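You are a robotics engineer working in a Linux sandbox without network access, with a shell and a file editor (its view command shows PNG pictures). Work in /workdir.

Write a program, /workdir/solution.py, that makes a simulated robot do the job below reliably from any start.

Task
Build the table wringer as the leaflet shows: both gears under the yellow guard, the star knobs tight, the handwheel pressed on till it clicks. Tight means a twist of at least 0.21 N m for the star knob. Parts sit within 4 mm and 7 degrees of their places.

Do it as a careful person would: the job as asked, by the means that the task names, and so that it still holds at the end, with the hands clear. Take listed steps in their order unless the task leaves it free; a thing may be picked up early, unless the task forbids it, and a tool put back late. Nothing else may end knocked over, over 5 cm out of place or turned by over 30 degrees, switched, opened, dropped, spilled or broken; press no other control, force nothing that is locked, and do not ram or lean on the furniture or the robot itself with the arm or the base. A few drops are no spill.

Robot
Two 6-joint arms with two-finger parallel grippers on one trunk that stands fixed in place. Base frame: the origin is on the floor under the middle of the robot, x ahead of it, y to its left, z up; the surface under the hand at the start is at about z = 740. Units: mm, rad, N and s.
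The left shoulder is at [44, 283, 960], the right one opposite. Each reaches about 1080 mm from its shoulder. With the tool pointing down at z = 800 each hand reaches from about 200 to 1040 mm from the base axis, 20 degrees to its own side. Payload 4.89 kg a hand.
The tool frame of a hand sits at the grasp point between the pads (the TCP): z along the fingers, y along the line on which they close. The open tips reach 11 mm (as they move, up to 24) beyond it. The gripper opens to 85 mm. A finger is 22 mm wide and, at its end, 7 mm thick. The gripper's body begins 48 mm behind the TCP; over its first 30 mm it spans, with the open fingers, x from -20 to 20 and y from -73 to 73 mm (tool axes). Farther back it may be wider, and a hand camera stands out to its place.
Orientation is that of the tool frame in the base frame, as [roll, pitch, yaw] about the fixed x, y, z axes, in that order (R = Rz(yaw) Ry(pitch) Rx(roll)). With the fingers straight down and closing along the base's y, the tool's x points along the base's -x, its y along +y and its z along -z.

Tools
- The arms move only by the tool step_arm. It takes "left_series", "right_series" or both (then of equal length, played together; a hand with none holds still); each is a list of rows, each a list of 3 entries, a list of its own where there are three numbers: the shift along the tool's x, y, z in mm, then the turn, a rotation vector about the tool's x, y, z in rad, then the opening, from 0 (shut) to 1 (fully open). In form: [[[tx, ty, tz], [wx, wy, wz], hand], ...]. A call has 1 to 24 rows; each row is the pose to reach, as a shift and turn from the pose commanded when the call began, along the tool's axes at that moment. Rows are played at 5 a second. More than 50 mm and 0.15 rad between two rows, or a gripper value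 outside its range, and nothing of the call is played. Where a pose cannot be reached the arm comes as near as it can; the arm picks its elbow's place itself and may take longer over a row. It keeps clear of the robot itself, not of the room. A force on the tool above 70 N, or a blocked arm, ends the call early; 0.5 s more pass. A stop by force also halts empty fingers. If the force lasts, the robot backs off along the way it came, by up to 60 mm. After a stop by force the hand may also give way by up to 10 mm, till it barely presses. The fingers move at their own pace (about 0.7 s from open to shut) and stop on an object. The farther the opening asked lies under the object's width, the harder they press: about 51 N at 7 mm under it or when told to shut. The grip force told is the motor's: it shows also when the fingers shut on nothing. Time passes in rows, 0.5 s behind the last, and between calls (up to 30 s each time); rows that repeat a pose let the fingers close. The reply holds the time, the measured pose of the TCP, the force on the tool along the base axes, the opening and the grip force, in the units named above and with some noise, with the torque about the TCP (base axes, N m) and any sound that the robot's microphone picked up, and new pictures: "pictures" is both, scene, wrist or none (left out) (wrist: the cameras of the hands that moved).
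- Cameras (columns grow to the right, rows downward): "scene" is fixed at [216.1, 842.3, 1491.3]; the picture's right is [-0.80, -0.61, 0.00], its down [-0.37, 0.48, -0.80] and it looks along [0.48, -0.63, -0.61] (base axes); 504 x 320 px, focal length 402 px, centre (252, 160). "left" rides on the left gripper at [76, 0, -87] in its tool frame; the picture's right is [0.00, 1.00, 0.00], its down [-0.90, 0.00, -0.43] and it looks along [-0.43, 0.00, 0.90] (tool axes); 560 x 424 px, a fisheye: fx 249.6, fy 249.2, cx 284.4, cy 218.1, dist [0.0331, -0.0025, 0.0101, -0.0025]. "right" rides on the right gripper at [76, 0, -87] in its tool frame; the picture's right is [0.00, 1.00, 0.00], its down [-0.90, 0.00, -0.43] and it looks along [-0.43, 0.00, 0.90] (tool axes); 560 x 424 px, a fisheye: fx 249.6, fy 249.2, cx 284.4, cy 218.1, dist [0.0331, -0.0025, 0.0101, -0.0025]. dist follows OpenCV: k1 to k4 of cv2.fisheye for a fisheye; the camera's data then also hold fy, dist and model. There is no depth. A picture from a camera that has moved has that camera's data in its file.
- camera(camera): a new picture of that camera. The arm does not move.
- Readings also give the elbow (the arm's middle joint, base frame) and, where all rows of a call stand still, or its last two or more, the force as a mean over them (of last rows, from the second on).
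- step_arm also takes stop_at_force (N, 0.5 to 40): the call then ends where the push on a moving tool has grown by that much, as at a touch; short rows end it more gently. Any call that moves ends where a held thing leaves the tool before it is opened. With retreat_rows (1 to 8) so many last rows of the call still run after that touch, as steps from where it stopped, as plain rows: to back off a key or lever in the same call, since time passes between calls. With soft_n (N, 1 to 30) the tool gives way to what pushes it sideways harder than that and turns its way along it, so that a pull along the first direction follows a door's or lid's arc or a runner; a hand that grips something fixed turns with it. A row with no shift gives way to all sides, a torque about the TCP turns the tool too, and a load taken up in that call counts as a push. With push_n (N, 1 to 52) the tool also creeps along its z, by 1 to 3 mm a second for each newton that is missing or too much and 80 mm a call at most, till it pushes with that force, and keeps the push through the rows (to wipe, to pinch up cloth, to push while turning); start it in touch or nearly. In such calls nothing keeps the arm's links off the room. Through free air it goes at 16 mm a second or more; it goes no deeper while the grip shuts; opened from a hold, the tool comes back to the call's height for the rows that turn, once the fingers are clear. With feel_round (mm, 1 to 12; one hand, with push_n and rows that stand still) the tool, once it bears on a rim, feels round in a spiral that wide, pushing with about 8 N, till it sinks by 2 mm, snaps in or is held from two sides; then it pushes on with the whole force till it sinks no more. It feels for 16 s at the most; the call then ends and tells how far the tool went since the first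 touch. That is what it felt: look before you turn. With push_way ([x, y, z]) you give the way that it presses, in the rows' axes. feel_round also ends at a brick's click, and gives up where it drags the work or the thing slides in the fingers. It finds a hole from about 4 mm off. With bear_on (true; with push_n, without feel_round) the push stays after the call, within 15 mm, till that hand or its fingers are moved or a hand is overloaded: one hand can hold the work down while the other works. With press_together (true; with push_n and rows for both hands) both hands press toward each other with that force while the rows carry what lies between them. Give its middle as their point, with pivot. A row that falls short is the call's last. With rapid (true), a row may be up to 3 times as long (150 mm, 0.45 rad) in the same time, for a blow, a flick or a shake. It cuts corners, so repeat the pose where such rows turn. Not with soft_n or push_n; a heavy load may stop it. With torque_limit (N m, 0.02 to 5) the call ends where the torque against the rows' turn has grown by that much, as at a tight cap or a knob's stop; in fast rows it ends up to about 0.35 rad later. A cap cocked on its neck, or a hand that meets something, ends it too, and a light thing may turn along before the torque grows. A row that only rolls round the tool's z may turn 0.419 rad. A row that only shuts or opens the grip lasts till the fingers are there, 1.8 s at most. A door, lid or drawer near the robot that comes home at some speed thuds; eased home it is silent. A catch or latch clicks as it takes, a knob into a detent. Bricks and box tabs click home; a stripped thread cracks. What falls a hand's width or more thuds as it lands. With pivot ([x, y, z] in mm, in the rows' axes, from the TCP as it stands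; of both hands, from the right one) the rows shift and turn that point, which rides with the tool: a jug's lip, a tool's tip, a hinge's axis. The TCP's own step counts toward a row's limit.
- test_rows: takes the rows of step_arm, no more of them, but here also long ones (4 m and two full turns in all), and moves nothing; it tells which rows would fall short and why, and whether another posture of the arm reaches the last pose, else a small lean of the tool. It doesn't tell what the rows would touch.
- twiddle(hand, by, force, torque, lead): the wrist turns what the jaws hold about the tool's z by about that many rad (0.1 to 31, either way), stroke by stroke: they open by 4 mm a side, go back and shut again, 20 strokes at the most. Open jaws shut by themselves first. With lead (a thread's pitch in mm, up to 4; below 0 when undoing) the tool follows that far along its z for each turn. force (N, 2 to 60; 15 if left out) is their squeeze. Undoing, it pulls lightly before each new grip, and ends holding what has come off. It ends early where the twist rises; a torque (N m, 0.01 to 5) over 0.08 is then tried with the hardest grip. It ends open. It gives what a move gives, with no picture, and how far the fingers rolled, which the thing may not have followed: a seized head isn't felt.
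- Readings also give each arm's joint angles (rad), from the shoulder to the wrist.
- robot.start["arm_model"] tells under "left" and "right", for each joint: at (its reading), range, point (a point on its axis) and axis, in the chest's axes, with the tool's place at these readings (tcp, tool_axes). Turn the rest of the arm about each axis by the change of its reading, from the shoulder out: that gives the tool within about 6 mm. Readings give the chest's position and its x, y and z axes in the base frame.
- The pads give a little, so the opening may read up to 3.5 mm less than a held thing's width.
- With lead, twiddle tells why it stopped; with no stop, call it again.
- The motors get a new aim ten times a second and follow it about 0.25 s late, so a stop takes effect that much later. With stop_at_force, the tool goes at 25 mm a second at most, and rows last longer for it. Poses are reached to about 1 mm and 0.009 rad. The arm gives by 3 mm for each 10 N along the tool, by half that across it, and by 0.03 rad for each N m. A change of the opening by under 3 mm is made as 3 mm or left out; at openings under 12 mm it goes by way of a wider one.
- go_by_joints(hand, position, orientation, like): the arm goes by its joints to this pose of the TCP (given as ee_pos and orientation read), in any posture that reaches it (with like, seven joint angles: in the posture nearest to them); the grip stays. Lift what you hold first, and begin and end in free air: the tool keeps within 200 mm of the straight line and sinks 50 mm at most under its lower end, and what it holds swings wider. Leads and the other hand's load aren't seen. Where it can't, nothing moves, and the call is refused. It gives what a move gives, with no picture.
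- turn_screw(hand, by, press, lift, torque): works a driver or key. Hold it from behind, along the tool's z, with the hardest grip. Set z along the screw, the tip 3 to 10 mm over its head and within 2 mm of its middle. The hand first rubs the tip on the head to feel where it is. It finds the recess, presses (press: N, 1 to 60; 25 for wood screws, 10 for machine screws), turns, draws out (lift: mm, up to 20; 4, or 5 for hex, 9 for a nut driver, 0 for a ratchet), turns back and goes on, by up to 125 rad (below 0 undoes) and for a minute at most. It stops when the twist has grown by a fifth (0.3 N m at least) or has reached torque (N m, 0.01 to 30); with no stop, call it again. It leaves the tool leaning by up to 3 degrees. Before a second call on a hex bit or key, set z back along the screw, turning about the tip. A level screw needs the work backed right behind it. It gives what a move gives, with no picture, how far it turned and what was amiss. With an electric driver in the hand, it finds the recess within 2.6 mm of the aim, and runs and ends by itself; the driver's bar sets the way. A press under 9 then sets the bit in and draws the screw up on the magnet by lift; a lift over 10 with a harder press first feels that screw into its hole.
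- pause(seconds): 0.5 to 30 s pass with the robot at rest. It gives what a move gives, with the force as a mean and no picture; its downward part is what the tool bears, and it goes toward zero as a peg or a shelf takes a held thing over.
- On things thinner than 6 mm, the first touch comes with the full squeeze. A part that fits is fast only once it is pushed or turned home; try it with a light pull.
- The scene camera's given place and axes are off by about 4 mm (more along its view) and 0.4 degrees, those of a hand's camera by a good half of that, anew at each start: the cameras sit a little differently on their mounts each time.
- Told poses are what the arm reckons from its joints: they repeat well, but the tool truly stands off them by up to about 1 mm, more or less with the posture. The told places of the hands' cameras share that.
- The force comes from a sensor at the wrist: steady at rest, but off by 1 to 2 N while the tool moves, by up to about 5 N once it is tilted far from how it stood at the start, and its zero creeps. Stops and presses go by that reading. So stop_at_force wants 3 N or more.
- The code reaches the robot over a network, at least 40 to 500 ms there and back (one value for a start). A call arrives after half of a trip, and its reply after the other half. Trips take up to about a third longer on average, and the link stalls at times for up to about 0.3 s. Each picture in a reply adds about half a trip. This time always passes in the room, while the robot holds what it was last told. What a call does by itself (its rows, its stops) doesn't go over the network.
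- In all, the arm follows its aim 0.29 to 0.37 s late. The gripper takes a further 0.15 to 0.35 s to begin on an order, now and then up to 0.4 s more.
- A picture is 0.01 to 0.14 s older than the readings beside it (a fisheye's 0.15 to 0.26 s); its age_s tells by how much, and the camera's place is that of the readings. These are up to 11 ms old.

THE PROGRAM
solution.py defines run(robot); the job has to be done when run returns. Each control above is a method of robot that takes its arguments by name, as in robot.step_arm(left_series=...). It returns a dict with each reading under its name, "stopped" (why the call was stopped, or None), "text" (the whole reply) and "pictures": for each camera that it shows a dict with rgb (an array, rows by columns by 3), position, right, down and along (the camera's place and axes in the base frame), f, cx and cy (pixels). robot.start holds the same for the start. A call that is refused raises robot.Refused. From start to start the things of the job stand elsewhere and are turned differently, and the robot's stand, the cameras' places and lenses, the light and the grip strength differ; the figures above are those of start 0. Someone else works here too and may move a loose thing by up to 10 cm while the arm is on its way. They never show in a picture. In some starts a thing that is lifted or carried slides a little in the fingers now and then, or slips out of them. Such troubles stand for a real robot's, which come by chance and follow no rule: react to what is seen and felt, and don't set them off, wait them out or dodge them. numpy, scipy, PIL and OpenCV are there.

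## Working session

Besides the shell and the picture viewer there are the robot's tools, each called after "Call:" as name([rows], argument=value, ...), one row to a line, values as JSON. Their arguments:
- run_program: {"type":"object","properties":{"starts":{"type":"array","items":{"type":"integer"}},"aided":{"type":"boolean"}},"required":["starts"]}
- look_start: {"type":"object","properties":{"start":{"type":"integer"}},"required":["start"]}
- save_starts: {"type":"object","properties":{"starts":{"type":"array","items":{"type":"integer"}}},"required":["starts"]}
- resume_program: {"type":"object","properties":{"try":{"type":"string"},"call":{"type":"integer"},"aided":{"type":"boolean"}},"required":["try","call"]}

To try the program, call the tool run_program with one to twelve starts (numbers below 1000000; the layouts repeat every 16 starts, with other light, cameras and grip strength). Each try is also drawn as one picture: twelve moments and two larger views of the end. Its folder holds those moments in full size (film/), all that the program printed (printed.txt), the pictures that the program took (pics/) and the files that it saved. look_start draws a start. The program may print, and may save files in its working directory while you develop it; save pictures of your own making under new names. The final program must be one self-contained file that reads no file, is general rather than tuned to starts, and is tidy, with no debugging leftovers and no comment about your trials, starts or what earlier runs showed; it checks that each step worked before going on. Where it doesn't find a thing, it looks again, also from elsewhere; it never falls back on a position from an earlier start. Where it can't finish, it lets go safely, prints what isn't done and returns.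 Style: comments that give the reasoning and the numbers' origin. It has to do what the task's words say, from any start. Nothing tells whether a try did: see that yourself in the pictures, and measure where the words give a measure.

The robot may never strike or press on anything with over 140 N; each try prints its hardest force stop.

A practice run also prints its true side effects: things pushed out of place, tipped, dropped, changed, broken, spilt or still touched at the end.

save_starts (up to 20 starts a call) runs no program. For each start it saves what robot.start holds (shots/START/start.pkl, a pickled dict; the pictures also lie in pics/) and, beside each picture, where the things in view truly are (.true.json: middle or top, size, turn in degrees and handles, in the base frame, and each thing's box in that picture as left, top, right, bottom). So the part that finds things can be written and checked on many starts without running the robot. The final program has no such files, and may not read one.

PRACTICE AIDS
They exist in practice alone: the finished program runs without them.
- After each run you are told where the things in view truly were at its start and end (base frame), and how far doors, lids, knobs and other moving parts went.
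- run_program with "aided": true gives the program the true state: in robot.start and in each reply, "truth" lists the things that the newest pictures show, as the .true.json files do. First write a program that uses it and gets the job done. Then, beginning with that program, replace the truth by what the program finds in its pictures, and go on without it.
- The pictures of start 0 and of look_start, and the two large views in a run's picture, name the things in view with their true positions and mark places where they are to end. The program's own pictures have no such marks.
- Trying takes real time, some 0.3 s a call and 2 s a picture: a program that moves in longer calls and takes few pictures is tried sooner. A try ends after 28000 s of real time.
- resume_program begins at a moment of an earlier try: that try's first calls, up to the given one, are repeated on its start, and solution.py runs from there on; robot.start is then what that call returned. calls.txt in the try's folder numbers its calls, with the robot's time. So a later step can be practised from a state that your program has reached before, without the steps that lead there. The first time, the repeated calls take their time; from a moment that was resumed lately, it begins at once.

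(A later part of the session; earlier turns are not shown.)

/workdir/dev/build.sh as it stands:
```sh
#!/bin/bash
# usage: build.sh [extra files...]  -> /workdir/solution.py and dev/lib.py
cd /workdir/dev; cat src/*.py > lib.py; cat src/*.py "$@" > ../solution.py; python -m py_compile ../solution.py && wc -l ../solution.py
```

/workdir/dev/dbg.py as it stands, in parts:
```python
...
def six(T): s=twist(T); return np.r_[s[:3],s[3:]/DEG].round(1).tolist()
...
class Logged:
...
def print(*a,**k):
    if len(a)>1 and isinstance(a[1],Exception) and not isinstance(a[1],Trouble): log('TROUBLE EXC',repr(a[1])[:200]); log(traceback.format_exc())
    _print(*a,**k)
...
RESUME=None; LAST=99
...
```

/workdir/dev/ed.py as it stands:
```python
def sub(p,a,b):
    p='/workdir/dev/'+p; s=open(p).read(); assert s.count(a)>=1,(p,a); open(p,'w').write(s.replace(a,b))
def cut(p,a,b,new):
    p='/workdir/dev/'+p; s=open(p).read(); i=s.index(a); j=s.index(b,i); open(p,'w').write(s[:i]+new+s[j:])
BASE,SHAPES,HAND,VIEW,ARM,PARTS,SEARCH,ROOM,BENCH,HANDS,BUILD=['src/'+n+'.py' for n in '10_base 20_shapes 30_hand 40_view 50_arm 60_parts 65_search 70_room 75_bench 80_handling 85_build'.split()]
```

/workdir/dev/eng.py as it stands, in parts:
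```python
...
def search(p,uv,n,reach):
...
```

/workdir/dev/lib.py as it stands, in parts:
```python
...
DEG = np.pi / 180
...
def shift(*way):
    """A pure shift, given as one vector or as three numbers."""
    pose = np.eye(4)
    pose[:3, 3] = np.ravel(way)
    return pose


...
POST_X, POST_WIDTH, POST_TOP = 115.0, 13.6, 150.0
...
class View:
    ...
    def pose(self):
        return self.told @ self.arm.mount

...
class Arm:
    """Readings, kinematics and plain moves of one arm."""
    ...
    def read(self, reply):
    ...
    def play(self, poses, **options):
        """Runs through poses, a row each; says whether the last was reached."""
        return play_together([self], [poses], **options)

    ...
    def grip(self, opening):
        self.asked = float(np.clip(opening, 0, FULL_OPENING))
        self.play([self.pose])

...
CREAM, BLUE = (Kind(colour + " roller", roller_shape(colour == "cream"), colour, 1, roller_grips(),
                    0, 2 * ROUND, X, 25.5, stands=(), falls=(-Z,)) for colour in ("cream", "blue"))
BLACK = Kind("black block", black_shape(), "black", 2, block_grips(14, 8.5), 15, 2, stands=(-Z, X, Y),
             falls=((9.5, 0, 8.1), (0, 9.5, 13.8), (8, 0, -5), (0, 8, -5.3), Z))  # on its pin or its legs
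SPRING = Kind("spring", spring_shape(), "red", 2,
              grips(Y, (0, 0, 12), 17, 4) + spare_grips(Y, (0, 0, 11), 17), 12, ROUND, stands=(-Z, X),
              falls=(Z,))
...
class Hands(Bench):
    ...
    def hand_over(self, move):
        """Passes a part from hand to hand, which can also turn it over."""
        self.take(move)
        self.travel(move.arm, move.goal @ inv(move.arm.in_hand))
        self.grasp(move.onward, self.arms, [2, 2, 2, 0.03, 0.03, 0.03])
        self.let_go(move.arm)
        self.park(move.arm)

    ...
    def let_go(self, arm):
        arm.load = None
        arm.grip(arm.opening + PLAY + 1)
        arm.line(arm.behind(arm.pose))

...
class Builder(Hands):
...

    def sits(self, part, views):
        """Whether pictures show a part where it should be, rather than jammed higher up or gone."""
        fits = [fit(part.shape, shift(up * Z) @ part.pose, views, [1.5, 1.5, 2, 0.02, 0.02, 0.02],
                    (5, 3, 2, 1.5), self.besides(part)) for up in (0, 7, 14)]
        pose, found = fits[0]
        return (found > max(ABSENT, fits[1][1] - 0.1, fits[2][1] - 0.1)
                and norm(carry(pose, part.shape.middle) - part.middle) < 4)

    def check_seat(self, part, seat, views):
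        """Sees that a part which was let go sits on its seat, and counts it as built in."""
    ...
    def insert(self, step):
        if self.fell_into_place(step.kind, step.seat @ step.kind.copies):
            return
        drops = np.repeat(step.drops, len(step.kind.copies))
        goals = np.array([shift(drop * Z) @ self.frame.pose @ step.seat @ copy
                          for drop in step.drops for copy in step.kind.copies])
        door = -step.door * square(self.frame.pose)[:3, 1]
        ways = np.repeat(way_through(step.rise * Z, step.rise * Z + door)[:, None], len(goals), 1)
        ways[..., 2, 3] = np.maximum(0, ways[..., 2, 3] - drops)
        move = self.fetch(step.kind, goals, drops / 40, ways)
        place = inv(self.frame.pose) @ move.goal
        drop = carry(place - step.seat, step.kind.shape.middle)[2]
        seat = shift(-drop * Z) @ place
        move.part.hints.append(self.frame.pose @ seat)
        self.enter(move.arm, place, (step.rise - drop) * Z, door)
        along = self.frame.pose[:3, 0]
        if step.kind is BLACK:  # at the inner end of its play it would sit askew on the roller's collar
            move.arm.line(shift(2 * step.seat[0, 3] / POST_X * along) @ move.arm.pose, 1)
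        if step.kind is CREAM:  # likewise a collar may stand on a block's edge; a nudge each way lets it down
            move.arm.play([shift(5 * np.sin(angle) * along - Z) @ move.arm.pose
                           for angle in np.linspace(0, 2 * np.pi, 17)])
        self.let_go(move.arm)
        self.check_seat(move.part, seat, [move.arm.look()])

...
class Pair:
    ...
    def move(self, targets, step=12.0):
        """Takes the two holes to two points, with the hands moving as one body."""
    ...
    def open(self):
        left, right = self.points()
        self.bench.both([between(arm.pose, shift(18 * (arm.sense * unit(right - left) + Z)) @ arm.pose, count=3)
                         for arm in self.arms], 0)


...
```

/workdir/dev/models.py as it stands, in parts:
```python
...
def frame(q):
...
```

Call:
resume_program(try="059_start135", call=803, aided=true)

```text
start 135: the program ran to its end; ended at 2406 s after 3 calls; force stops 0; side effects: none; picture: runs/060_start135/film.png
truly, at the start (base frame, mm): wringer frame middle [867.0, -55.0, 827.0], turned 87.0 degrees; drip pan middle [876.0, 312.0, 748.0], turned 5.0 degrees; bronze bearing block middle [636.0, 258.0, 750.0], turned -104.0 degrees; black pressure block middle [744.0, -562.0, 754.0], turned 48.0 degrees; red spring middle [673.0, 176.0, 750.0], turned 24.0 degrees; bronze bearing block middle [923.0, 514.0, 750.0], turned 169.0 degrees; black pressure block middle [619.0, -312.0, 754.0], turned 172.0 degrees; red spring middle [649.0, 433.0, 750.0], turned -147.0 degrees; cream roller middle [734.0, -8.0, 766.0], turned -2.0 degrees; blue roller middle [670.0, 8.0, 766.0], turned -2.0 degrees; feed board middle [905.0, -348.0, 756.0], turned -3.0 degrees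; feed board middle [901.0, -438.0, 756.0], turned -3.0 degrees; yellow gear guard middle [989.0, 229.0, 784.0], turned -128.0 degrees; top bar middle [851.0, 409.0, 746.0], turned -2.0 degrees; star knob middle [759.0, 543.0, 749.0], turned -58.0 degrees; star knob middle [809.0, 237.0, 749.0], turned -84.0 degrees
truly, at the end (base frame, mm): wringer frame middle [858.0, 11.0, 827.0], turned 88.0 degrees; drip pan middle [858.0, 26.0, 762.0], turned 88.0 degrees; black pressure block middle [855.0, -89.0, 864.0], turned 88.0 degrees; red spring middle [854.0, -92.0, 879.0], turned -10.0 degrees; black pressure block middle [861.0, 141.0, 863.0], turned -92.0 degrees; red spring middle [859.0, 141.0, 878.0], turned -165.0 degrees; cream roller middle [857.0, 27.0, 804.0], turned -2.0 degrees; blue roller middle [858.0, 15.0, 840.0], turned -2.0 degrees; feed board middle [921.0, 23.0, 818.0], turned 88.0 degrees; feed board middle [795.0, 27.0, 818.0], turned 88.0 degrees; yellow gear guard middle [854.0, -116.0, 822.0], turned 88.0 degrees; top bar middle [858.0, 25.0, 896.0], turned -91.0 degrees; star knob middle [883.0, 140.0, 911.0], turned -48.0 degrees; star knob middle [833.0, -89.0, 911.0], turned -72.0 degrees; red handwheel middle [862.0, 187.0, 804.0], turned -2.0 degrees; wheel stand middle [703.0, -229.0, 752.0], turned -103.0 degrees
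left [520.6, 500.0, 1040.4] [3.14, -0.002, 3.136] [-0.2, -0.1, -1.0] [0.04, -0.03, 0.02] None
right [519.4, -498.9, 1041.1] [-3.141, 0.0, 3.138] [-0.2, 0.2, -1.7] [-0.02, -0.02, -0.01] None
wringer frame [858.0, 11.0, 827.0] 88.0 tilt 0 [740.0, 915.0]
drip pan [858.0, 26.0, 762.0] 88.0 tilt 0 [754.0, 770.0]
bronze bearing block [855.0, -90.0, 786.0] -92.0 tilt 0 [776.0, 796.0]
black pressure block [855.0, -89.0, 864.0] 88.0 tilt 6 [848.0, 880.0]
red spring [854.0, -92.0, 879.0] -10.0 tilt 6 [868.0, 890.0]
bronze bearing block [862.0, 140.0, 786.0] 88.0 tilt 0 [776.0, 796.0]
black pressure block [861.0, 141.0, 863.0] -92.0 tilt 4 [848.0, 879.0]
red spring [859.0, 141.0, 878.0] -165.0 tilt 4 [868.0, 889.0]
cream roller [857.0, 27.0, 804.0] -2.0 tilt 90 [781.0, 828.0]
blue roller [858.0, 15.0, 840.0] -2.0 tilt 90 [819.0, 862.0]
feed board [921.0, 23.0, 818.0] 88.0 tilt 0 [814.0, 822.0]
feed board [795.0, 27.0, 818.0] 88.0 tilt 0 [814.0, 822.0]
yellow gear guard [854.0, -116.0, 822.0] 88.0 tilt 0 [778.0, 867.0]
top bar [858.0, 25.0, 896.0] -91.0 tilt 0 [890.0, 902.0]
star knob [883.0, 140.0, 911.0] -48.0 tilt 0 [902.0, 921.0]
star knob [833.0, -89.0, 911.0] -72.0 tilt 0 [902.0, 921.0]
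red handwheel [862.0, 187.0, 804.0] -2.0 tilt 90 [743.0, 866.0]
wheel stand [703.0, -229.0, 752.0] -103.0 tilt 0 [740.0, 764.0]
```

```bash
cd /workdir/dev; for r in 041 042; do python fin.py $r; done; sed -n '/def roller_shape/,/^def /p' src/20_shapes.py
```

```text
bronze block  n=11 med [-0.   0.3  0.   0. ] maxdev 1.4@90 [-1. -1.  0.] tilts [0, 0, 0, 0] yaw 2
bronze block  n=11 med [0.  0.3 0.  0. ] maxdev 1.6@86 [ 1.  -1.3  0. ] tilts [0, 0, 0, 0] yaw 1
drip pan      n=11 med [-0.   0.3  0.   0. ] maxdev 1.4@90 [-1. -1.  0.] tilts [0, 0, 0, 0] yaw 0
cream roller  n=11 med [-1.5 -0.4 -1.  90. ] maxdev 2.5@88 [2.  1.5 0. ] tilts [90, 90, 90, 90] yaw 0
blue roller   n=11 med [-0.5  0.1 -1.  90. ] maxdev 2.2@89 [ 2.  -0.9  0. ] tilts [90, 90, 90, 90] yaw 1
black block   n=11 med [-0.   0.5 -0.2  2. ] maxdev 1.3@90 [ 0.  -1.3  0. ] tilts [3, 3, 3, 5] yaw 0
black block   n=11 med [ 0.   0.3 -0.2  2. ] maxdev 1.6@86 [ 1.  -1.3  0. ] tilts [3, 3, 3, 7] yaw 0
spring        n=11 med [-0.   1.3  0.2  2. ] maxdev 2.4@90 [-1. -2. -1.] tilts [3, 3, 3, 5] yaw 39
spring        n=11 med [ 0.1 -0.7  0.2  2. ] maxdev 3.0@83 [3. 0. 0.] tilts [3, 3, 3, 6] yaw 44
guard         n=11 med [-0.   0.  -0.5  0. ] maxdev 1.9@81 [ 0.2 -1.9  0. ] tilts [0, 0, 0, 0] yaw 1
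top bar       n=11 med [-0.  0.  0.  0.] maxdev 1.4@91 [-0.9 -1.   0. ] tilts [0, 0, 0, 0] yaw 0
star knob     n=11 med [-0.4  0.6 -0.3  0. ] maxdev 1.7@90 [ 0.  -1.7  0. ] tilts [0, 0, 0, 0] yaw 42
star knob     n=11 med [-0.2 -0.3 -0.3  0. ] maxdev 1.6@85 [1.  1.3 0. ] tilts [0, 0, 0, 0] yaw 44
feed board    n=11 med [0.1 0.  0.  0. ] maxdev 1.1@91 [ 0.4 -1.1  0. ] tilts [0, 0, 0, 0] yaw 0
feed board    n=11 med [-0.1  0.   0.   0. ] maxdev 1.2@84 [ 1.  -0.7  0. ] tilts [0, 0, 0, 0] yaw 0
handwheel     n=1 med [ 1.5  0.1 -2.  93. ] maxdev 0.0@80 [0. 0. 0.] tilts [93] yaw 3
bronze block  n=12 med [-0.   0.2  0.   0. ] maxdev 1.2@02 [-1.   0.8 -0. ] tilts [0, 0, 0, 2] yaw 1
bronze block  n=12 med [0.  0.3 0.  0. ] maxdev 2.2@03 [ 1. -2.  0.] tilts [0, 0, 0, 0] yaw 1
drip pan      n=12 med [-0.   0.3  0.   0. ] maxdev 1.0@00 [1.  0.3 0. ] tilts [0, 0, 0, 0] yaw 1
cream roller  n=12 med [-0.5  0.2 -1.  90. ] maxdev 1.4@92 [-0.9  0.4  1. ] tilts [90, 90, 90, 90] yaw 2
blue roller   n=12 med [ 0.5  0.  -1.  90. ] maxdev 2.3@92 [-1.  -0.3  2. ] tilts [90, 90, 90, 90] yaw 2
black block   n=12 med [-0.1  0.2 -0.2  0.5] maxdev 2.1@92 [-0.3 -0.5  2. ] tilts [1, 1, 3, 3] yaw 0
black block   n=12 med [ 0.  -0.6 -0.2  1. ] maxdev 3.1@00 [-0.   3.1 -0. ] tilts [1, 1, 2, 2] yaw 0
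spring        n=12 med [-0.  -0.4  0.2  0.5] maxdev 2.8@99 [ 1.  -2.4 -1. ] tilts [1, 1, 3, 3] yaw 45
spring        n=12 med [ 0.  -0.2  0.2  1. ] maxdev 2.0@00 [-1.   1.7  0. ] tilts [1, 1, 2, 2] yaw 38
guard         n=12 med [-0.   0.2 -0.5  0. ] maxdev 2.6@99 [-0.9 -2.4  0. ] tilts [0, 0, 0, 0] yaw 1
top bar       n=12 med [ 0.  -0.5  0.   0. ] maxdev 1.0@99 [-1.  -0.3  0. ] tilts [0, 0, 0, 0] yaw 0
star knob     n=12 med [ 0.2  0.1 -0.3  0. ] maxdev 1.4@99 [-0.6 -1.3  0. ] tilts [0, 0, 0, 0] yaw 43
star knob     n=12 med [ 0.1  0.1 -0.3  0. ] maxdev 1.4@03 [ 0.3 -1.4  0. ] tilts [0, 0, 0, 0] yaw 44
feed board    n=12 med [ 0.1 -0.1  0.   0. ] maxdev 1.3@00 [ 1.1  0.6 -0. ] tilts [0, 0, 0, 0] yaw 0
feed board    n=12 med [-0.1 -0.4  0.   0. ] maxdev 1.7@94 [1.2 1.2 0. ] tilts [0, 0, 0, 0] yaw 0
handwheel     n=1 med [  5.8  -4.   -6.  102. ] maxdev 0.0@92 [0. 0. 0.] tilts [102] yaw 20
def roller_shape(shaft):
    """Along x, about its axis: body, collars, journals, neck, the wheel's shaft, and the gear."""
    steps = [(14.3, span(107.3)), (12.4, span(122)), (4.5, (-133.5, -122))]
    steps += [(7.5, (122, 133)), (4.3, (133, 150))] * shaft
    return Shape([rod(18, span(100), axis="x"), rod(17.4, (-145, -133.5), axis="x").painted("bronze")]
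                 + [rod(radius, ends, axis="x").painted("steel") for radius, ends in steps])


def guard_shape():
```

Call:
resume_program(try="059_start135", call=230, aided=true)

```text
start 135: the program ran to its end; ended at 568 s after 3 calls; force stops 0; side effects: none; picture: runs/061_start135/film.png
truly, at the start (base frame, mm): wringer frame middle [867.0, -55.0, 827.0], turned 87.0 degrees; drip pan middle [876.0, 312.0, 748.0], turned 5.0 degrees; bronze bearing block middle [636.0, 258.0, 750.0], turned -104.0 degrees; black pressure block middle [744.0, -562.0, 754.0], turned 48.0 degrees; red spring middle [673.0, 176.0, 750.0], turned 24.0 degrees; bronze bearing block middle [923.0, 514.0, 750.0], turned 169.0 degrees; black pressure block middle [619.0, -312.0, 754.0], turned 172.0 degrees; red spring middle [649.0, 433.0, 750.0], turned -147.0 degrees; cream roller middle [734.0, -8.0, 766.0], turned -2.0 degrees; blue roller middle [670.0, 8.0, 766.0], turned -2.0 degrees; feed board middle [905.0, -348.0, 756.0], turned -3.0 degrees; feed board middle [901.0, -438.0, 756.0], turned -3.0 degrees; yellow gear guard middle [989.0, 229.0, 784.0], turned -128.0 degrees; top bar middle [851.0, 409.0, 746.0], turned -2.0 degrees; star knob middle [759.0, 543.0, 749.0], turned -58.0 degrees; star knob middle [809.0, 237.0, 749.0], turned -84.0 degrees
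truly, at the end (base frame, mm): wringer frame middle [858.0, 11.0, 827.0], turned 88.0 degrees; drip pan middle [858.0, 26.0, 762.0], turned 88.0 degrees; bronze bearing block middle [855.0, -90.0, 786.0], turned -92.0 degrees; black pressure block middle [856.0, -89.0, 865.0], turned 88.0 degrees; red spring middle [855.0, -90.0, 880.0], turned -7.0 degrees; bronze bearing block middle [862.0, 140.0, 786.0], turned 88.0 degrees; black pressure block middle [861.0, 141.0, 863.0], turned -92.0 degrees; red spring middle [860.0, 141.0, 879.0], turned -165.0 degrees; cream roller middle [857.0, 27.0, 804.0], turned -2.0 degrees; blue roller middle [858.0, 14.0, 840.0], turned -2.0 degrees; feed board middle [905.0, -348.0, 756.0], turned -3.0 degrees; feed board middle [901.0, -438.0, 756.0], turned -3.0 degrees; yellow gear guard middle [989.0, 229.0, 784.0], turned -128.0 degrees; top bar middle [851.0, 409.0, 746.0], turned -2.0 degrees; star knob middle [759.0, 543.0, 749.0], turned -58.0 degrees; star knob middle [809.0, 237.0, 749.0], turned -84.0 degrees
wringer frame [858.0, 11.0, 827.0] 88.0 tilt 0 [740.0, 915.0]
drip pan [858.0, 26.0, 762.0] 88.0 tilt 0 [754.0, 770.0]
bronze bearing block [855.0, -90.0, 786.0] -92.0 tilt 0 [776.0, 796.0]
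black pressure block [856.0, -89.0, 865.0] 88.0 tilt 5 [849.0, 880.0]
red spring [855.0, -90.0, 880.0] -7.0 tilt 5 [869.0, 891.0]
bronze bearing block [862.0, 140.0, 786.0] 88.0 tilt 0 [776.0, 796.0]
black pressure block [861.0, 141.0, 863.0] -92.0 tilt 1 [848.0, 878.0]
red spring [860.0, 141.0, 879.0] -165.0 tilt 1 [868.0, 889.0]
cream roller [857.0, 27.0, 804.0] -2.0 tilt 90 [781.0, 828.0]
blue roller [858.0, 14.0, 840.0] -2.0 tilt 90 [819.0, 861.0]
feed board [905.0, -348.0, 756.0] -3.0 tilt 0 [752.0, 760.0]
feed board [901.0, -438.0, 756.0] -3.0 tilt 0 [752.0, 760.0]
yellow gear guard [989.0, 229.0, 784.0] -128.0 tilt 0 [740.0, 829.0]
top bar [851.0, 409.0, 746.0] -2.0 tilt 0 [740.0, 752.0]
star knob [759.0, 543.0, 749.0] -58.0 tilt 0 [740.0, 759.0]
star knob [809.0, 237.0, 749.0] -84.0 tilt 0 [740.0, 759.0]
```

```bash
cd /workdir/dev; cat > x5.py <<'E'
def run(robot):
    r=Logged(robot); a=[Arm(r,s) for s in('left','right') if robot.start[s+'_gripper_force']>10 and robot.start[s+'_opening']>5][0]; a.asked=max(0,a.opening-8)
    along=np.array([np.cos(88*DEG),np.sin(88*DEG),0]); across=np.cross(Z,along)
    def show(w):
        r.camera(camera=a.side); print(w,a.side,a.pose[:3,3],six(a.pose)[3:],a.force,[(t['name'][:5],t['centre'],t['tilt'],t['foot_top_z']) for t in r.truth if t['name'] in('black pressure block','red spring','blue roller') and t['centre'][2]>800])
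    show('held'); exec(open('/workdir/dev/exp.txt').read())
E
cat > exp.txt <<'E'
a.grip(a.opening+12); show('open')
E
./build.sh dbg.py x5.py; grep -h -A14 "MOVE black" ../runs/049_start110/trace.txt ../runs/042_start10[01]/trace.txt | grep "MOVE\|SLIDE\|insert<\|stop_at_force=10 p=.\{5,20\} 8[5-9]" | cut -c1-170
```

```text
2843 ../solution.py
 MOVE black block right cost 1.2 from [668.2, -489.8, 740.0, -0.0, -0.0, 118.2] to [842.8, -139.3, 854.0, 0.0, 0.0, 90.7] leans 20 20 skew 0
 SLIDE black block True [-1.3, -1.9, -5.4, -0.6, -0.7, 0.2]
 MOVE black block right cost 1.8 from [652.6, -381.3, 740.0, 0.0, -0.0, 70.1] to [840.3, 91.8, 854.0, -0.0, 0.0, -89.4] leans 20 20 skew 0
 MOVE black block right cost 2.0 from [701.4, -410.0, 740.0, 0.0, -0.0, 72.2] to [864.1, 165.9, 854.0, -0.0, 0.0, 88.4] leans 40 40 skew 0
  183 t=405.8 slide_in<enter r7 stop_at_force=10 p=[846.9, 165.6, 887.5] f=[4.1, 0.5, 2.5] o=24.4 g=49.1 m=[0.0, 0.02, 0.02]
 SLIDE black block True [-0.5, -0.7, -0.3, -0.3, -0.1, -0.0]
 MOVE black block right cost 1.2 from [630.6, -407.0, 740.0, -0.0, -0.0, 136.6] to [858.5, -63.8, 854.1, 0.0, -0.0, 88.6] leans 10 10 skew 0
  198 t=433.2 slide_in<enter r7 stop_at_force=10 p=[854.5, -64.4, 887.1] f=[-0.1, -0.1, 0.4] o=24.4 g=50.1 m=[0.05, -0.04, 0.01]
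 SLIDE black block True [-0.1, -0.7, -1.2, 0.1, -0.1, 0.1]
  199 t=434.4 insert<attempt r2 p=[854.4, -64.9, 887.1] f=[1.9, 4.3, -0.2] o=24.4 g=50.0
 MOVE black block right cost 0.2 from [845.6, -152.0, 740.0, 0.0, -0.0, 94.0] to [823.2, -184.7, 740.0, 0.0, -0.0, 90.0] leans 10 10 skew 0
 MOVE bronze block left cost 1.9 from [850.2, -29.9, 740.0, -0.0, -0.0, 37.4] to [673.2, -184.7, 740.0, 0.0, -0.0, 60.0] leans 20 20 skew 0
 MOVE black block left cost 1.5 from [824.1, -184.7, 740.0, 0.0, -0.0, 90.0] to [903.1, 215.1, 853.9, 0.0, 0.0, 87.9] leans 30 30 skew 0
  229 t=476.7 slide_in<enter l7 stop_at_force=10 p=[890.6, 215.1, 885.7] f=[-0.2, 1.2, 0.8] o=24.3 g=38.5 m=[-0.1, 0.09, -0.06]
 SLIDE black block True [-0.4, -0.0, -1.7, -0.2, -0.1, -0.1]
  230 t=478.1 insert<attempt l3 p=[890.7, 216.5, 885.5] f=[0.5, -1.8, 0.1] o=24.3 g=39.1
 MOVE black block right cost 1.6 from [733.0, -418.8, 740.0, 0.0, 0.0, 33.7] to [894.6, -14.3, 854.2, 0.0, -0.0, -92.1] leans 20 20 skew 0
  245 t=508.0 slide_in<enter r7 stop_at_force=10 p=[887.6, -14.2, 888.2] f=[3.2, 0.3, 2.3] o=24.3 g=39.1 m=[-0.08, 0.08, 0.03]
 SLIDE black block True [-0.6, 1.7, -1.0, 0.3, 0.2, 0.1]
  246 t=509.2 insert<attempt r2 p=[887.4, -15.4, 887.8] f=[3.1, 3.3, 1.1] o=24.3 g=38.4
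```

Call:
resume_program(try="059_start135", call=179, aided=true)

```text
start 135: the program ran to its end; ended at 456 s after 3 calls; force stops 0; side effects: none; picture: runs/062_start135/film.png
truly, at the start (base frame, mm): wringer frame middle [867.0, -55.0, 827.0], turned 87.0 degrees; drip pan middle [876.0, 312.0, 748.0], turned 5.0 degrees; bronze bearing block middle [636.0, 258.0, 750.0], turned -104.0 degrees; black pressure block middle [744.0, -562.0, 754.0], turned 48.0 degrees; red spring middle [673.0, 176.0, 750.0], turned 24.0 degrees; bronze bearing block middle [923.0, 514.0, 750.0], turned 169.0 degrees; black pressure block middle [619.0, -312.0, 754.0], turned 172.0 degrees; red spring middle [649.0, 433.0, 750.0], turned -147.0 degrees; cream roller middle [734.0, -8.0, 766.0], turned -2.0 degrees; blue roller middle [670.0, 8.0, 766.0], turned -2.0 degrees; feed board middle [905.0, -348.0, 756.0], turned -3.0 degrees; feed board middle [901.0, -438.0, 756.0], turned -3.0 degrees; yellow gear guard middle [989.0, 229.0, 784.0], turned -128.0 degrees; top bar middle [851.0, 409.0, 746.0], turned -2.0 degrees; star knob middle [759.0, 543.0, 749.0], turned -58.0 degrees; star knob middle [809.0, 237.0, 749.0], turned -84.0 degrees
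truly, at the end (base frame, mm): wringer frame middle [858.0, 11.0, 827.0], turned 88.0 degrees; drip pan middle [858.0, 26.0, 762.0], turned 88.0 degrees; bronze bearing block middle [855.0, -90.0, 786.0], turned -92.0 degrees; black pressure block middle [855.0, -89.0, 865.0], turned 89.0 degrees; red spring middle [673.0, 176.0, 750.0], turned 24.0 degrees; bronze bearing block middle [862.0, 140.0, 786.0], turned 88.0 degrees; black pressure block middle [619.0, -312.0, 754.0], turned 172.0 degrees; red spring middle [649.0, 433.0, 750.0], turned -147.0 degrees; cream roller middle [858.0, 27.0, 804.0], turned -2.0 degrees; blue roller middle [858.0, 14.0, 840.0], turned -2.0 degrees; feed board middle [905.0, -348.0, 756.0], turned -3.0 degrees; feed board middle [901.0, -438.0, 756.0], turned -3.0 degrees; yellow gear guard middle [989.0, 229.0, 784.0], turned -128.0 degrees; top bar middle [851.0, 409.0, 746.0], turned -2.0 degrees; star knob middle [759.0, 543.0, 749.0], turned -58.0 degrees; star knob middle [809.0, 237.0, 749.0], turned -84.0 degrees
held right [848.8 -89.6 887.7] [2.4, 159.9, 0.2] [ 1.   2.5 -1.1] [('black', [855.0, -90.0, 867.0], 1, [853.0, 882.0]), ('blue ', [858.0, 14.0, 840.0], 90, [819.0, 862.0])]
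open right [849.3 -90.5 887.7] [2.4, 159.9, 0.2] [ 0.7 -0.2 -0.8] [('black', [855.0, -89.0, 865.0], 4, [849.0, 881.0]), ('blue ', [858.0, 14.0, 840.0], 90, [819.0, 862.0])]
```

```bash
cd /workdir/dev; cat > exp.txt <<'E'
P=a.pose
a.play([shift(2*np.sin(x)*across-Z)@P for x in np.linspace(0,2*np.pi,17)]); show('wiggle')
a.grip(a.opening+12); show('open')
E
echo
```

```text
(no output)
```

Call:
resume_program(try="059_start135", call=212, aided=true)

```text
start 135: the program ran to its end; ended at 540 s after 5 calls; force stops 0; side effects: none; picture: runs/063_start135/film.png
truly, at the start (base frame, mm): wringer frame middle [867.0, -55.0, 827.0], turned 87.0 degrees; drip pan middle [876.0, 312.0, 748.0], turned 5.0 degrees; bronze bearing block middle [636.0, 258.0, 750.0], turned -104.0 degrees; black pressure block middle [744.0, -562.0, 754.0], turned 48.0 degrees; red spring middle [673.0, 176.0, 750.0], turned 24.0 degrees; bronze bearing block middle [923.0, 514.0, 750.0], turned 169.0 degrees; black pressure block middle [619.0, -312.0, 754.0], turned 172.0 degrees; red spring middle [649.0, 433.0, 750.0], turned -147.0 degrees; cream roller middle [734.0, -8.0, 766.0], turned -2.0 degrees; blue roller middle [670.0, 8.0, 766.0], turned -2.0 degrees; feed board middle [905.0, -348.0, 756.0], turned -3.0 degrees; feed board middle [901.0, -438.0, 756.0], turned -3.0 degrees; yellow gear guard middle [989.0, 229.0, 784.0], turned -128.0 degrees; top bar middle [851.0, 409.0, 746.0], turned -2.0 degrees; star knob middle [759.0, 543.0, 749.0], turned -58.0 degrees; star knob middle [809.0, 237.0, 749.0], turned -84.0 degrees
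truly, at the end (base frame, mm): wringer frame middle [858.0, 11.0, 827.0], turned 88.0 degrees; drip pan middle [858.0, 26.0, 762.0], turned 88.0 degrees; bronze bearing block middle [855.0, -90.0, 786.0], turned -92.0 degrees; black pressure block middle [855.0, -89.0, 863.0], turned 88.0 degrees; red spring middle [855.0, -89.0, 879.0], turned -6.0 degrees; bronze bearing block middle [862.0, 140.0, 786.0], turned 88.0 degrees; black pressure block middle [861.0, 141.0, 863.0], turned -92.0 degrees; red spring middle [649.0, 433.0, 750.0], turned -147.0 degrees; cream roller middle [857.0, 27.0, 804.0], turned -2.0 degrees; blue roller middle [858.0, 14.0, 840.0], turned -2.0 degrees; feed board middle [905.0, -348.0, 756.0], turned -3.0 degrees; feed board middle [901.0, -438.0, 756.0], turned -3.0 degrees; yellow gear guard middle [989.0, 229.0, 784.0], turned -128.0 degrees; top bar middle [851.0, 409.0, 746.0], turned -2.0 degrees; star knob middle [759.0, 543.0, 749.0], turned -58.0 degrees; star knob middle [809.0, 237.0, 749.0], turned -84.0 degrees
held right [854.3 -88.5 900. ] [2.2, 180.0, 0.1] [0.3 0.1 4.7] [('black', [856.0, -89.0, 865.0], 2, [850.0, 880.0]), ('red s', [855.0, -89.0, 881.0], 0, [871.0, 890.0]), ('black', [861.0, 141.0, 863.0], 1, [848.0, 878.0]), ('blue ', [858.0, 14.0, 840.0], 90, [819.0, 861.0])]
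wiggle right [854.  -89.3 897.5] [-2.2, -179.9, 0.1] [-0.8  0.1  7.8] [('black', [856.0, -89.0, 863.0], 0, [848.0, 878.0]), ('red s', [855.0, -89.0, 878.0], 0, [868.0, 888.0]), ('black', [861.0, 141.0, 863.0], 3, [848.0, 879.0]), ('blue ', [858.0, 14.0, 840.0], 90, [819.0, 861.0])]
open right [854.1 -89.2 897.8] [-2.2, -179.8, 0.1] [ 0.3 -0.5  0. ] [('black', [855.0, -89.0, 863.0], 1, [848.0, 878.0]), ('red s', [855.0, -89.0, 879.0], 1, [869.0, 889.0]), ('black', [861.0, 141.0, 863.0], 3, [848.0, 879.0]), ('blue ', [858.0, 14.0, 840.0], 90, [819.0, 861.0])]
```

```bash
cd /workdir/dev; cat > e.py <<'E'
from ed import *
cut(BUILD,'''        along = self.frame.pose[:3, 0]
        if step.kind is BLACK:''','''        self.let_go(move.arm)
        self.check_seat(move.part, seat''','''        self.settle(move.arm, step)
''')
sub(BUILD,'''    def sits(self, part, views):''','''    def settle(self, arm, step):
        """Small last moves where a block and a roller's collar may catch on each other, 2 mm high and askew."""
        along, across = self.frame.pose[:3, :2].T
        outward, angles = step.seat[0, 3] / POST_X * along, np.linspace(0, 2 * np.pi, 17)[:, None]
        offsets = {CREAM: 5 * np.sin(angles) * along - Z,  # each way, off the edge of either block
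                   BLACK: [outward, 2 * outward],  # to the outer end of its play
                   SPRING: 2 * np.sin(angles) * across + (1 - np.cos(angles)) * outward - Z}  # rocks its block down
        arm.play([shift(offset) @ arm.pose for offset in offsets.get(step.kind, [])])

    def sits(self, part, views):''')
E
python e.py; grep "JOB\|TRUTH \(black\|red\)" ../runs/041_start83/trace.txt | sed -n 8,22p; grep -l "TRUTH black.*tilt [4-9]" ../runs/04[0-9]*/trace.txt; grep "TRUTH black.*tilt [4-9]" ../runs/04[0-9]*/trace.txt
```

```text
JOB 7 black block call 170 t 371.6 cpu 58
 TRUTH black pressure block [ 0.54  0.55 -0.37] tilt 1
JOB 8 black block call 185 t 399.8 cpu 60
 TRUTH black pressure block [ 0.58 -0.25  1.81] tilt 5
JOB 9 spring call 200 t 430.4 cpu 61
 TRUTH red spring [ 0.19 -0.81 -0.86] tilt 2
JOB 10 spring call 216 t 459.5 cpu 64
 TRUTH red spring [ 1.34 -0.19  1.15] tilt 5
JOB 11 guard call 231 t 488.5 cpu 65
JOB 12 top bar call 245 t 512.2 cpu 66
JOB 13 star knob call 314 t 674.2 cpu 101
JOB 14 star knob call 374 t 826.4 cpu 104
JOB 15 far feed board call 448 t 997.2 cpu 110
JOB 16 near feed board call 486 t 1068.2 cpu 119
JOB 17 handwheel call 524 t 1134.0 cpu 127
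../runs/041_start80/trace.txt
../runs/041_start83/trace.txt
../runs/041_start88/trace.txt
../runs/041_start80/trace.txt: TRUTH black pressure block [ 0.14 -0.02  1.82] tilt 5
../runs/041_start83/trace.txt: TRUTH black pressure block [ 0.58 -0.25  1.81] tilt 5
../runs/041_start88/trace.txt: TRUTH black pressure block [ 0.44 -0.06  1.63] tilt 5
```

```bash
cd /workdir/dev; grep "JOB 9 " ../runs/041_start8[08]/trace.txt; cat > x5.py <<'E'
_run=run
def run(robot):
    global RESUME,LAST
    import re
    for s in 80,83,88:
        m=re.search(r'JOB 9 spring call (\d+) t (\S+)',open(f'/workdir/runs/041_start{s}/trace.txt').read())
        if abs(float(m[2])-robot.start['t'])<1.5: RESUME=(f'041_start{s}',int(m[1]))
    LAST=11; _run(robot)
    print([l.strip() for l in open('trace.txt') if 'TRUTH' in l or 'settle' in l])
E
./build.sh dbg.py x5.py
```

```text
../runs/041_start80/trace.txt:JOB 9 spring call 177 t 404.9 cpu 60
../runs/041_start88/trace.txt:JOB 9 spring call 236 t 547.5 cpu 77
2850 ../solution.py
```

Call:
resume_program(try="041_start83", call=200, aided=true)

```text
start 83: the program ran to its end; ended at 500 s after 34 calls; force stops 0; side effects: none; picture: runs/064_start83/film.png
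truly, at the start (base frame, mm): wringer frame middle [923.0, 6.0, 827.0], turned -107.0 degrees; drip pan middle [1007.0, 275.0, 748.0], turned 177.0 degrees; bronze bearing block middle [654.0, 156.0, 750.0], turned 164.0 degrees; black pressure block middle [958.0, -235.0, 754.0], turned -141.0 degrees; red spring middle [709.0, 498.0, 750.0], turned 7.0 degrees; bronze bearing block middle [653.0, 348.0, 750.0], turned -42.0 degrees; black pressure block middle [635.0, -379.0, 754.0], turned 153.0 degrees; red spring middle [716.0, 262.0, 750.0], turned -119.0 degrees; cream roller middle [726.0, -39.0, 766.0], turned -1.0 degrees; blue roller middle [662.0, -24.0, 766.0], turned -1.0 degrees; feed board middle [773.0, -364.0, 756.0], turned 27.0 degrees; feed board middle [814.0, -445.0, 756.0], turned 27.0 degrees; yellow gear guard middle [860.0, 215.0, 784.0], turned -137.0 degrees; top bar middle [908.0, 399.0, 746.0], turned 2.0 degrees; star knob middle [725.0, 435.0, 749.0], turned -20.0 degrees; star knob middle [855.0, 543.0, 749.0], turned 5.0 degrees
truly, at the end (base frame, mm): wringer frame middle [851.0, -9.0, 827.0], turned -91.0 degrees; drip pan middle [851.0, -24.0, 762.0], turned 89.0 degrees; bronze bearing block middle [850.0, -139.0, 786.0], turned 89.0 degrees; black pressure block middle [849.0, -139.0, 863.0], turned -91.0 degrees; red spring middle [849.0, -138.0, 878.0], turned -5.0 degrees; bronze bearing block middle [853.0, 91.0, 786.0], turned -91.0 degrees; black pressure block middle [853.0, 92.0, 863.0], turned 89.0 degrees; red spring middle [853.0, 92.0, 878.0], turned -117.0 degrees; cream roller middle [850.0, -26.0, 804.0], turned -1.0 degrees; blue roller middle [852.0, -14.0, 840.0], turned 179.0 degrees; feed board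 middle [773.0, -364.0, 756.0], turned 27.0 degrees; feed board middle [814.0, -445.0, 756.0], turned 27.0 degrees; yellow gear guard middle [860.0, 215.0, 784.0], turned -137.0 degrees; top bar middle [908.0, 399.0, 746.0], turned 2.0 degrees; star knob middle [725.0, 435.0, 749.0], turned -20.0 degrees; star knob middle [855.0, 543.0, 749.0], turned 5.0 degrees
jobs done 11 of 19
['214 t=460.7 settle<insert l17 p=[849.7, 91.6, 898.6] f=[0.6, 0.7, 3.5] o=17.7 g=39.3', 'TRUTH red spring [-1.08 -0.94 -0.9 ] tilt 1', '230 t=492.1 settle<insert l17 p=[838.8, -138.4, 898.5] f=[0.7, -1.4, 3.1] o=17.7 g=34.3', 'TRUTH red spring [-0.62 -0.33 -0.82] tilt 0']
```

Call:
resume_program(try="041_start80", call=177, aided=true)

```text
start 80: the program ran to its end; ended at 479 s after 32 calls; force stops 0; side effects: none; picture: runs/065_start80/film.png
truly, at the start (base frame, mm): wringer frame middle [876.0, 39.0, 827.0], turned -100.0 degrees; drip pan middle [845.0, 375.0, 748.0], turned 0.0 degrees; bronze bearing block middle [936.0, 238.0, 750.0], turned -153.0 degrees; black pressure block middle [608.0, -162.0, 754.0], turned -177.0 degrees; red spring middle [883.0, 270.0, 750.0], turned 54.0 degrees; bronze bearing block middle [650.0, 353.0, 750.0], turned -89.0 degrees; black pressure block middle [654.0, -281.0, 754.0], turned -84.0 degrees; red spring middle [682.0, 399.0, 750.0], turned 148.0 degrees; cream roller middle [701.0, 6.0, 766.0], turned 1.0 degrees; blue roller middle [637.0, 19.0, 766.0], turned 1.0 degrees; feed board middle [885.0, -272.0, 756.0], turned 13.0 degrees; feed board middle [906.0, -360.0, 756.0], turned 13.0 degrees; yellow gear guard middle [1034.0, 342.0, 784.0], turned -46.0 degrees; top bar middle [814.0, 554.0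, 746.0], turned 109.0 degrees; star knob middle [648.0, 205.0, 749.0], turned -12.0 degrees; star knob middle [814.0, 261.0, 749.0], turned 115.0 degrees
truly, at the end (base frame, mm): wringer frame middle [831.0, 40.0, 827.0], turned -91.0 degrees; drip pan middle [831.0, 25.0, 762.0], turned 89.0 degrees; bronze bearing block middle [829.0, -90.0, 786.0], turned -92.0 degrees; black pressure block middle [833.0, 140.0, 863.0], turned -91.0 degrees; red spring middle [832.0, 140.0, 879.0], turned 55.0 degrees; bronze bearing block middle [833.0, 140.0, 786.0], turned -91.0 degrees; black pressure block middle [828.0, -90.0, 863.0], turned -91.0 degrees; red spring middle [827.0, -91.0, 879.0], turned 131.0 degrees; cream roller middle [831.0, 23.0, 804.0], turned -1.0 degrees; blue roller middle [831.0, 37.0, 840.0], turned -1.0 degrees; feed board middle [885.0, -272.0, 756.0], turned 13.0 degrees; feed board middle [906.0, -360.0, 756.0], turned 13.0 degrees; yellow gear guard middle [1034.0, 342.0, 784.0], turned -46.0 degrees; top bar middle [814.0, 554.0, 746.0], turned 109.0 degrees; star knob middle [648.0, 205.0, 749.0], turned -12.0 degrees; star knob middle [814.0, 261.0, 749.0], turned 115.0 degrees
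jobs done 11 of 19
['190 t=436.3 settle<insert l17 p=[829.3, 140.4, 898.5] f=[-0.4, 0.7, 2.6] o=18.0 g=43.7', 'TRUTH red spring [ 0.24 -1.28  0.23] tilt 0', '205 t=469.4 settle<insert l17 p=[820.4, -90.4, 899.5] f=[-0.7, -1.0, 3.8] o=18.0 g=45.4', 'TRUTH red spring [ 1.37 -0.73  0.09] tilt 0']
```

Call:
resume_program(try="041_start88", call=236, aided=true)

```text
start 88: the program ran to its end; ended at 621 s after 33 calls; force stops 0; side effects: none; picture: runs/066_start88/film.png
truly, at the start (base frame, mm): wringer frame middle [960.0, -125.0, 827.0], turned -85.0 degrees; drip pan middle [968.0, 266.0, 748.0], turned 7.0 degrees; bronze bearing block middle [747.0, 459.0, 750.0], turned -167.0 degrees; black pressure block middle [743.0, -379.0, 754.0], turned 82.0 degrees; red spring middle [887.0, 485.0, 750.0], turned 50.0 degrees; bronze bearing block middle [806.0, 223.0, 750.0], turned 28.0 degrees; black pressure block middle [771.0, -551.0, 754.0], turned 99.0 degrees; red spring middle [707.0, 192.0, 750.0], turned 12.0 degrees; cream roller middle [787.0, 4.0, 766.0], turned 2.0 degrees; blue roller middle [722.0, 15.0, 766.0], turned 2.0 degrees; feed board middle [911.0, -351.0, 756.0], turned 3.0 degrees; feed board middle [916.0, -441.0, 756.0], turned 3.0 degrees; yellow gear guard middle [811.0, 286.0, 784.0], turned -106.0 degrees; top bar middle [894.0, 372.0, 746.0], turned -3.0 degrees; star knob middle [882.0, 180.0, 749.0], turned -120.0 degrees; star knob middle [698.0, 284.0, 749.0], turned 59.0 degrees
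truly, at the end (base frame, mm): wringer frame middle [904.0, 43.0, 827.0], turned -87.0 degrees; drip pan middle [905.0, 28.0, 762.0], turned -87.0 degrees; bronze bearing block middle [900.0, 142.0, 786.0], turned 91.0 degrees; black pressure block middle [900.0, 143.0, 863.0], turned 93.0 degrees; red spring middle [899.0, 143.0, 879.0], turned 33.0 degrees; bronze bearing block middle [910.0, -88.0, 786.0], turned -88.0 degrees; black pressure block middle [911.0, -87.0, 863.0], turned 93.0 degrees; red spring middle [910.0, -86.0, 879.0], turned -18.0 degrees; cream roller middle [905.0, 26.0, 804.0], turned 3.0 degrees; blue roller middle [905.0, 40.0, 840.0], turned 3.0 degrees; feed board middle [911.0, -351.0, 756.0], turned 3.0 degrees; feed board middle [916.0, -441.0, 756.0], turned 3.0 degrees; yellow gear guard middle [811.0, 286.0, 784.0], turned -106.0 degrees; top bar middle [894.0, 372.0, 746.0], turned -3.0 degrees; star knob middle [706.0, 358.0, 749.0], turned -118.0 degrees; star knob middle [698.0, 284.0, 749.0], turned 59.0 degrees
jobs done 11 of 19
['249 t=577.5 settle<insert l17 p=[897.3, 142.4, 899.1] f=[-0.8, 0.4, 3.5] o=17.0 g=46.8', 'TRUTH red spring [-0.3  -0.71  0.4 ] tilt 0', '265 t=613.0 settle<insert r17 p=[903.7, -86.6, 899.0] f=[-1.3, -0.4, 2.6] o=18.1 g=48.8', 'TRUTH red spring [-0.29 -0.52  0.14] tilt 0']
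```

```bash
cd /workdir/dev; cat > cp.py <<'E'
# cp.py run first last: camera calls -> picture numbers
import sys,glob
r='/workdir/runs/'+sys.argv[1]; C=[int(l.split()[0]) for l in open(r+'/calls.txt') if 'camera' in l]
F=sorted(int(f.split('/')[-1].split('_')[0]) for f in glob.glob(r+'/pics/*.png'))[-len(C):]
print(' '.join(f'{c}:{f}' for c,f in zip(C,F) if int(sys.argv[2])<=c<=int(sys.argv[3])))
E
python cp.py 059_start135 290 372; python cp.py 059_start135 560 660; awk '$1>565 && $1<650{printf "%s%s ", $1, substr($4,1,1)=="c"?"c":""; if (substr($4,1,1)!="c") printf "(%.0f) ", $2-p} {p=$2}' ../runs/059_start135/calls.txt
```

```text
290:334 294:338 302:347 310:356 313:359 319:365 322:368 328:375 340:387 342:389 345:393 347:395 349:397 352:400 354:402 357:406 363:412 370:419
562:619 569:626 570:627 575:632 576:633 578:636 579:637 581:639 582:640 588:646 589:647 593:651 600:658 606:665 609:668 615:674 618:677 624:683 633:693 635:695 638:698 640:700 642:702 644:704 646:706 648:708 650:710 653:714 655:716 657:718 660:721
566 (2) 567 (4) 568 (4) 569c 570c 571 (2) 572 (2) 573 (2) 574 (3) 575c 576c 577 (5) 578c 579c 580 (2) 581c 582c 583 (2) 584 (2) 585 (2) 586 (2) 587 (2) 588c 589c 590 (4) 591 (4) 592 (3) 593c 594 (2) 595 (2) 596 (2) 597 (2) 598 (21) 599 (4) 600c 601 (2) 602 (1) 603 (2) 604 (16) 605 (2) 606c 607 (2) 608 (2) 609c 610 (2) 611 (1) 612 (2) 613 (10) 614 (2) 615c 616 (2) 617 (1) 618c 619 (3) 620 (2) 621 (2) 622 (12) 623 (2) 624c 625 (2) 626 (35) 627 (5) 628 (2) 629 (2) 630 (2) 631 (3) 632 (3) 633c 634 (4) 635c 636 (4) 637 (4) 638c 639 (3) 640c 641 (6) 642c 643 (2) 644c 645 (3) 646c 647 (34) 648c 649 (3) 
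```

```bash
cd /workdir/dev; cat build.sh; ./build.sh; cp ../solution.py final_067.py; wc ../solution.py; awk 'length>120' ../solution.py | wc -l; python -m pyflakes ../solution.py 2>&1 | head; grep -n -i -E "open\(|truth|pickle|imwrite|\.save|debug|start [0-9]|trial|earlier run" ../solution.py | head -20; diff final_059.py ../solution.py
```

```text
#!/bin/bash
# usage: build.sh [extra files...]  -> /workdir/solution.py and dev/lib.py
cd /workdir/dev; cat src/*.py > lib.py; cat src/*.py "$@" > ../solution.py; python -m py_compile ../solution.py && wc -l ../solution.py
2714 ../solution.py
  2714  17941 140547 ../solution.py
0
python3.13: No module named pyflakes
2523:            pair.open()
2701:    def open(self):
2339a2340,2348
>     def settle(self, arm, step):
>         """Small last moves where a block and a roller's collar may catch on each other, 2 mm high and askew."""
>         along, across = self.frame.pose[:3, :2].T
>         outward, angles = step.seat[0, 3] / POST_X * along, np.linspace(0, 2 * np.pi, 17)[:, None]
>         offsets = {CREAM: 5 * np.sin(angles) * along - Z,  # each way, off the edge of either block
>                    BLACK: [outward, 2 * outward],  # to the outer end of its play
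>                    SPRING: 2 * np.sin(angles) * across + (1 - np.cos(angles)) * outward - Z}  # rocks its block down
>         arm.play([shift(offset) @ arm.pose for offset in offsets.get(step.kind, [])])
> 
2384,2389c2393
<         along = self.frame.pose[:3, 0]
<         if step.kind is BLACK:  # at the inner end of its play it would sit askew on the roller's collar
<             move.arm.line(shift(2 * step.seat[0, 3] / POST_X * along) @ move.arm.pose, 1)
<         if step.kind is CREAM:  # likewise a collar may stand on a block's edge; a nudge each way lets it down
<             move.arm.play([shift(5 * np.sin(angle) * along - Z) @ move.arm.pose
<                            for angle in np.linspace(0, 2 * np.pi, 17)])
---
>         self.settle(move.arm, step)
```

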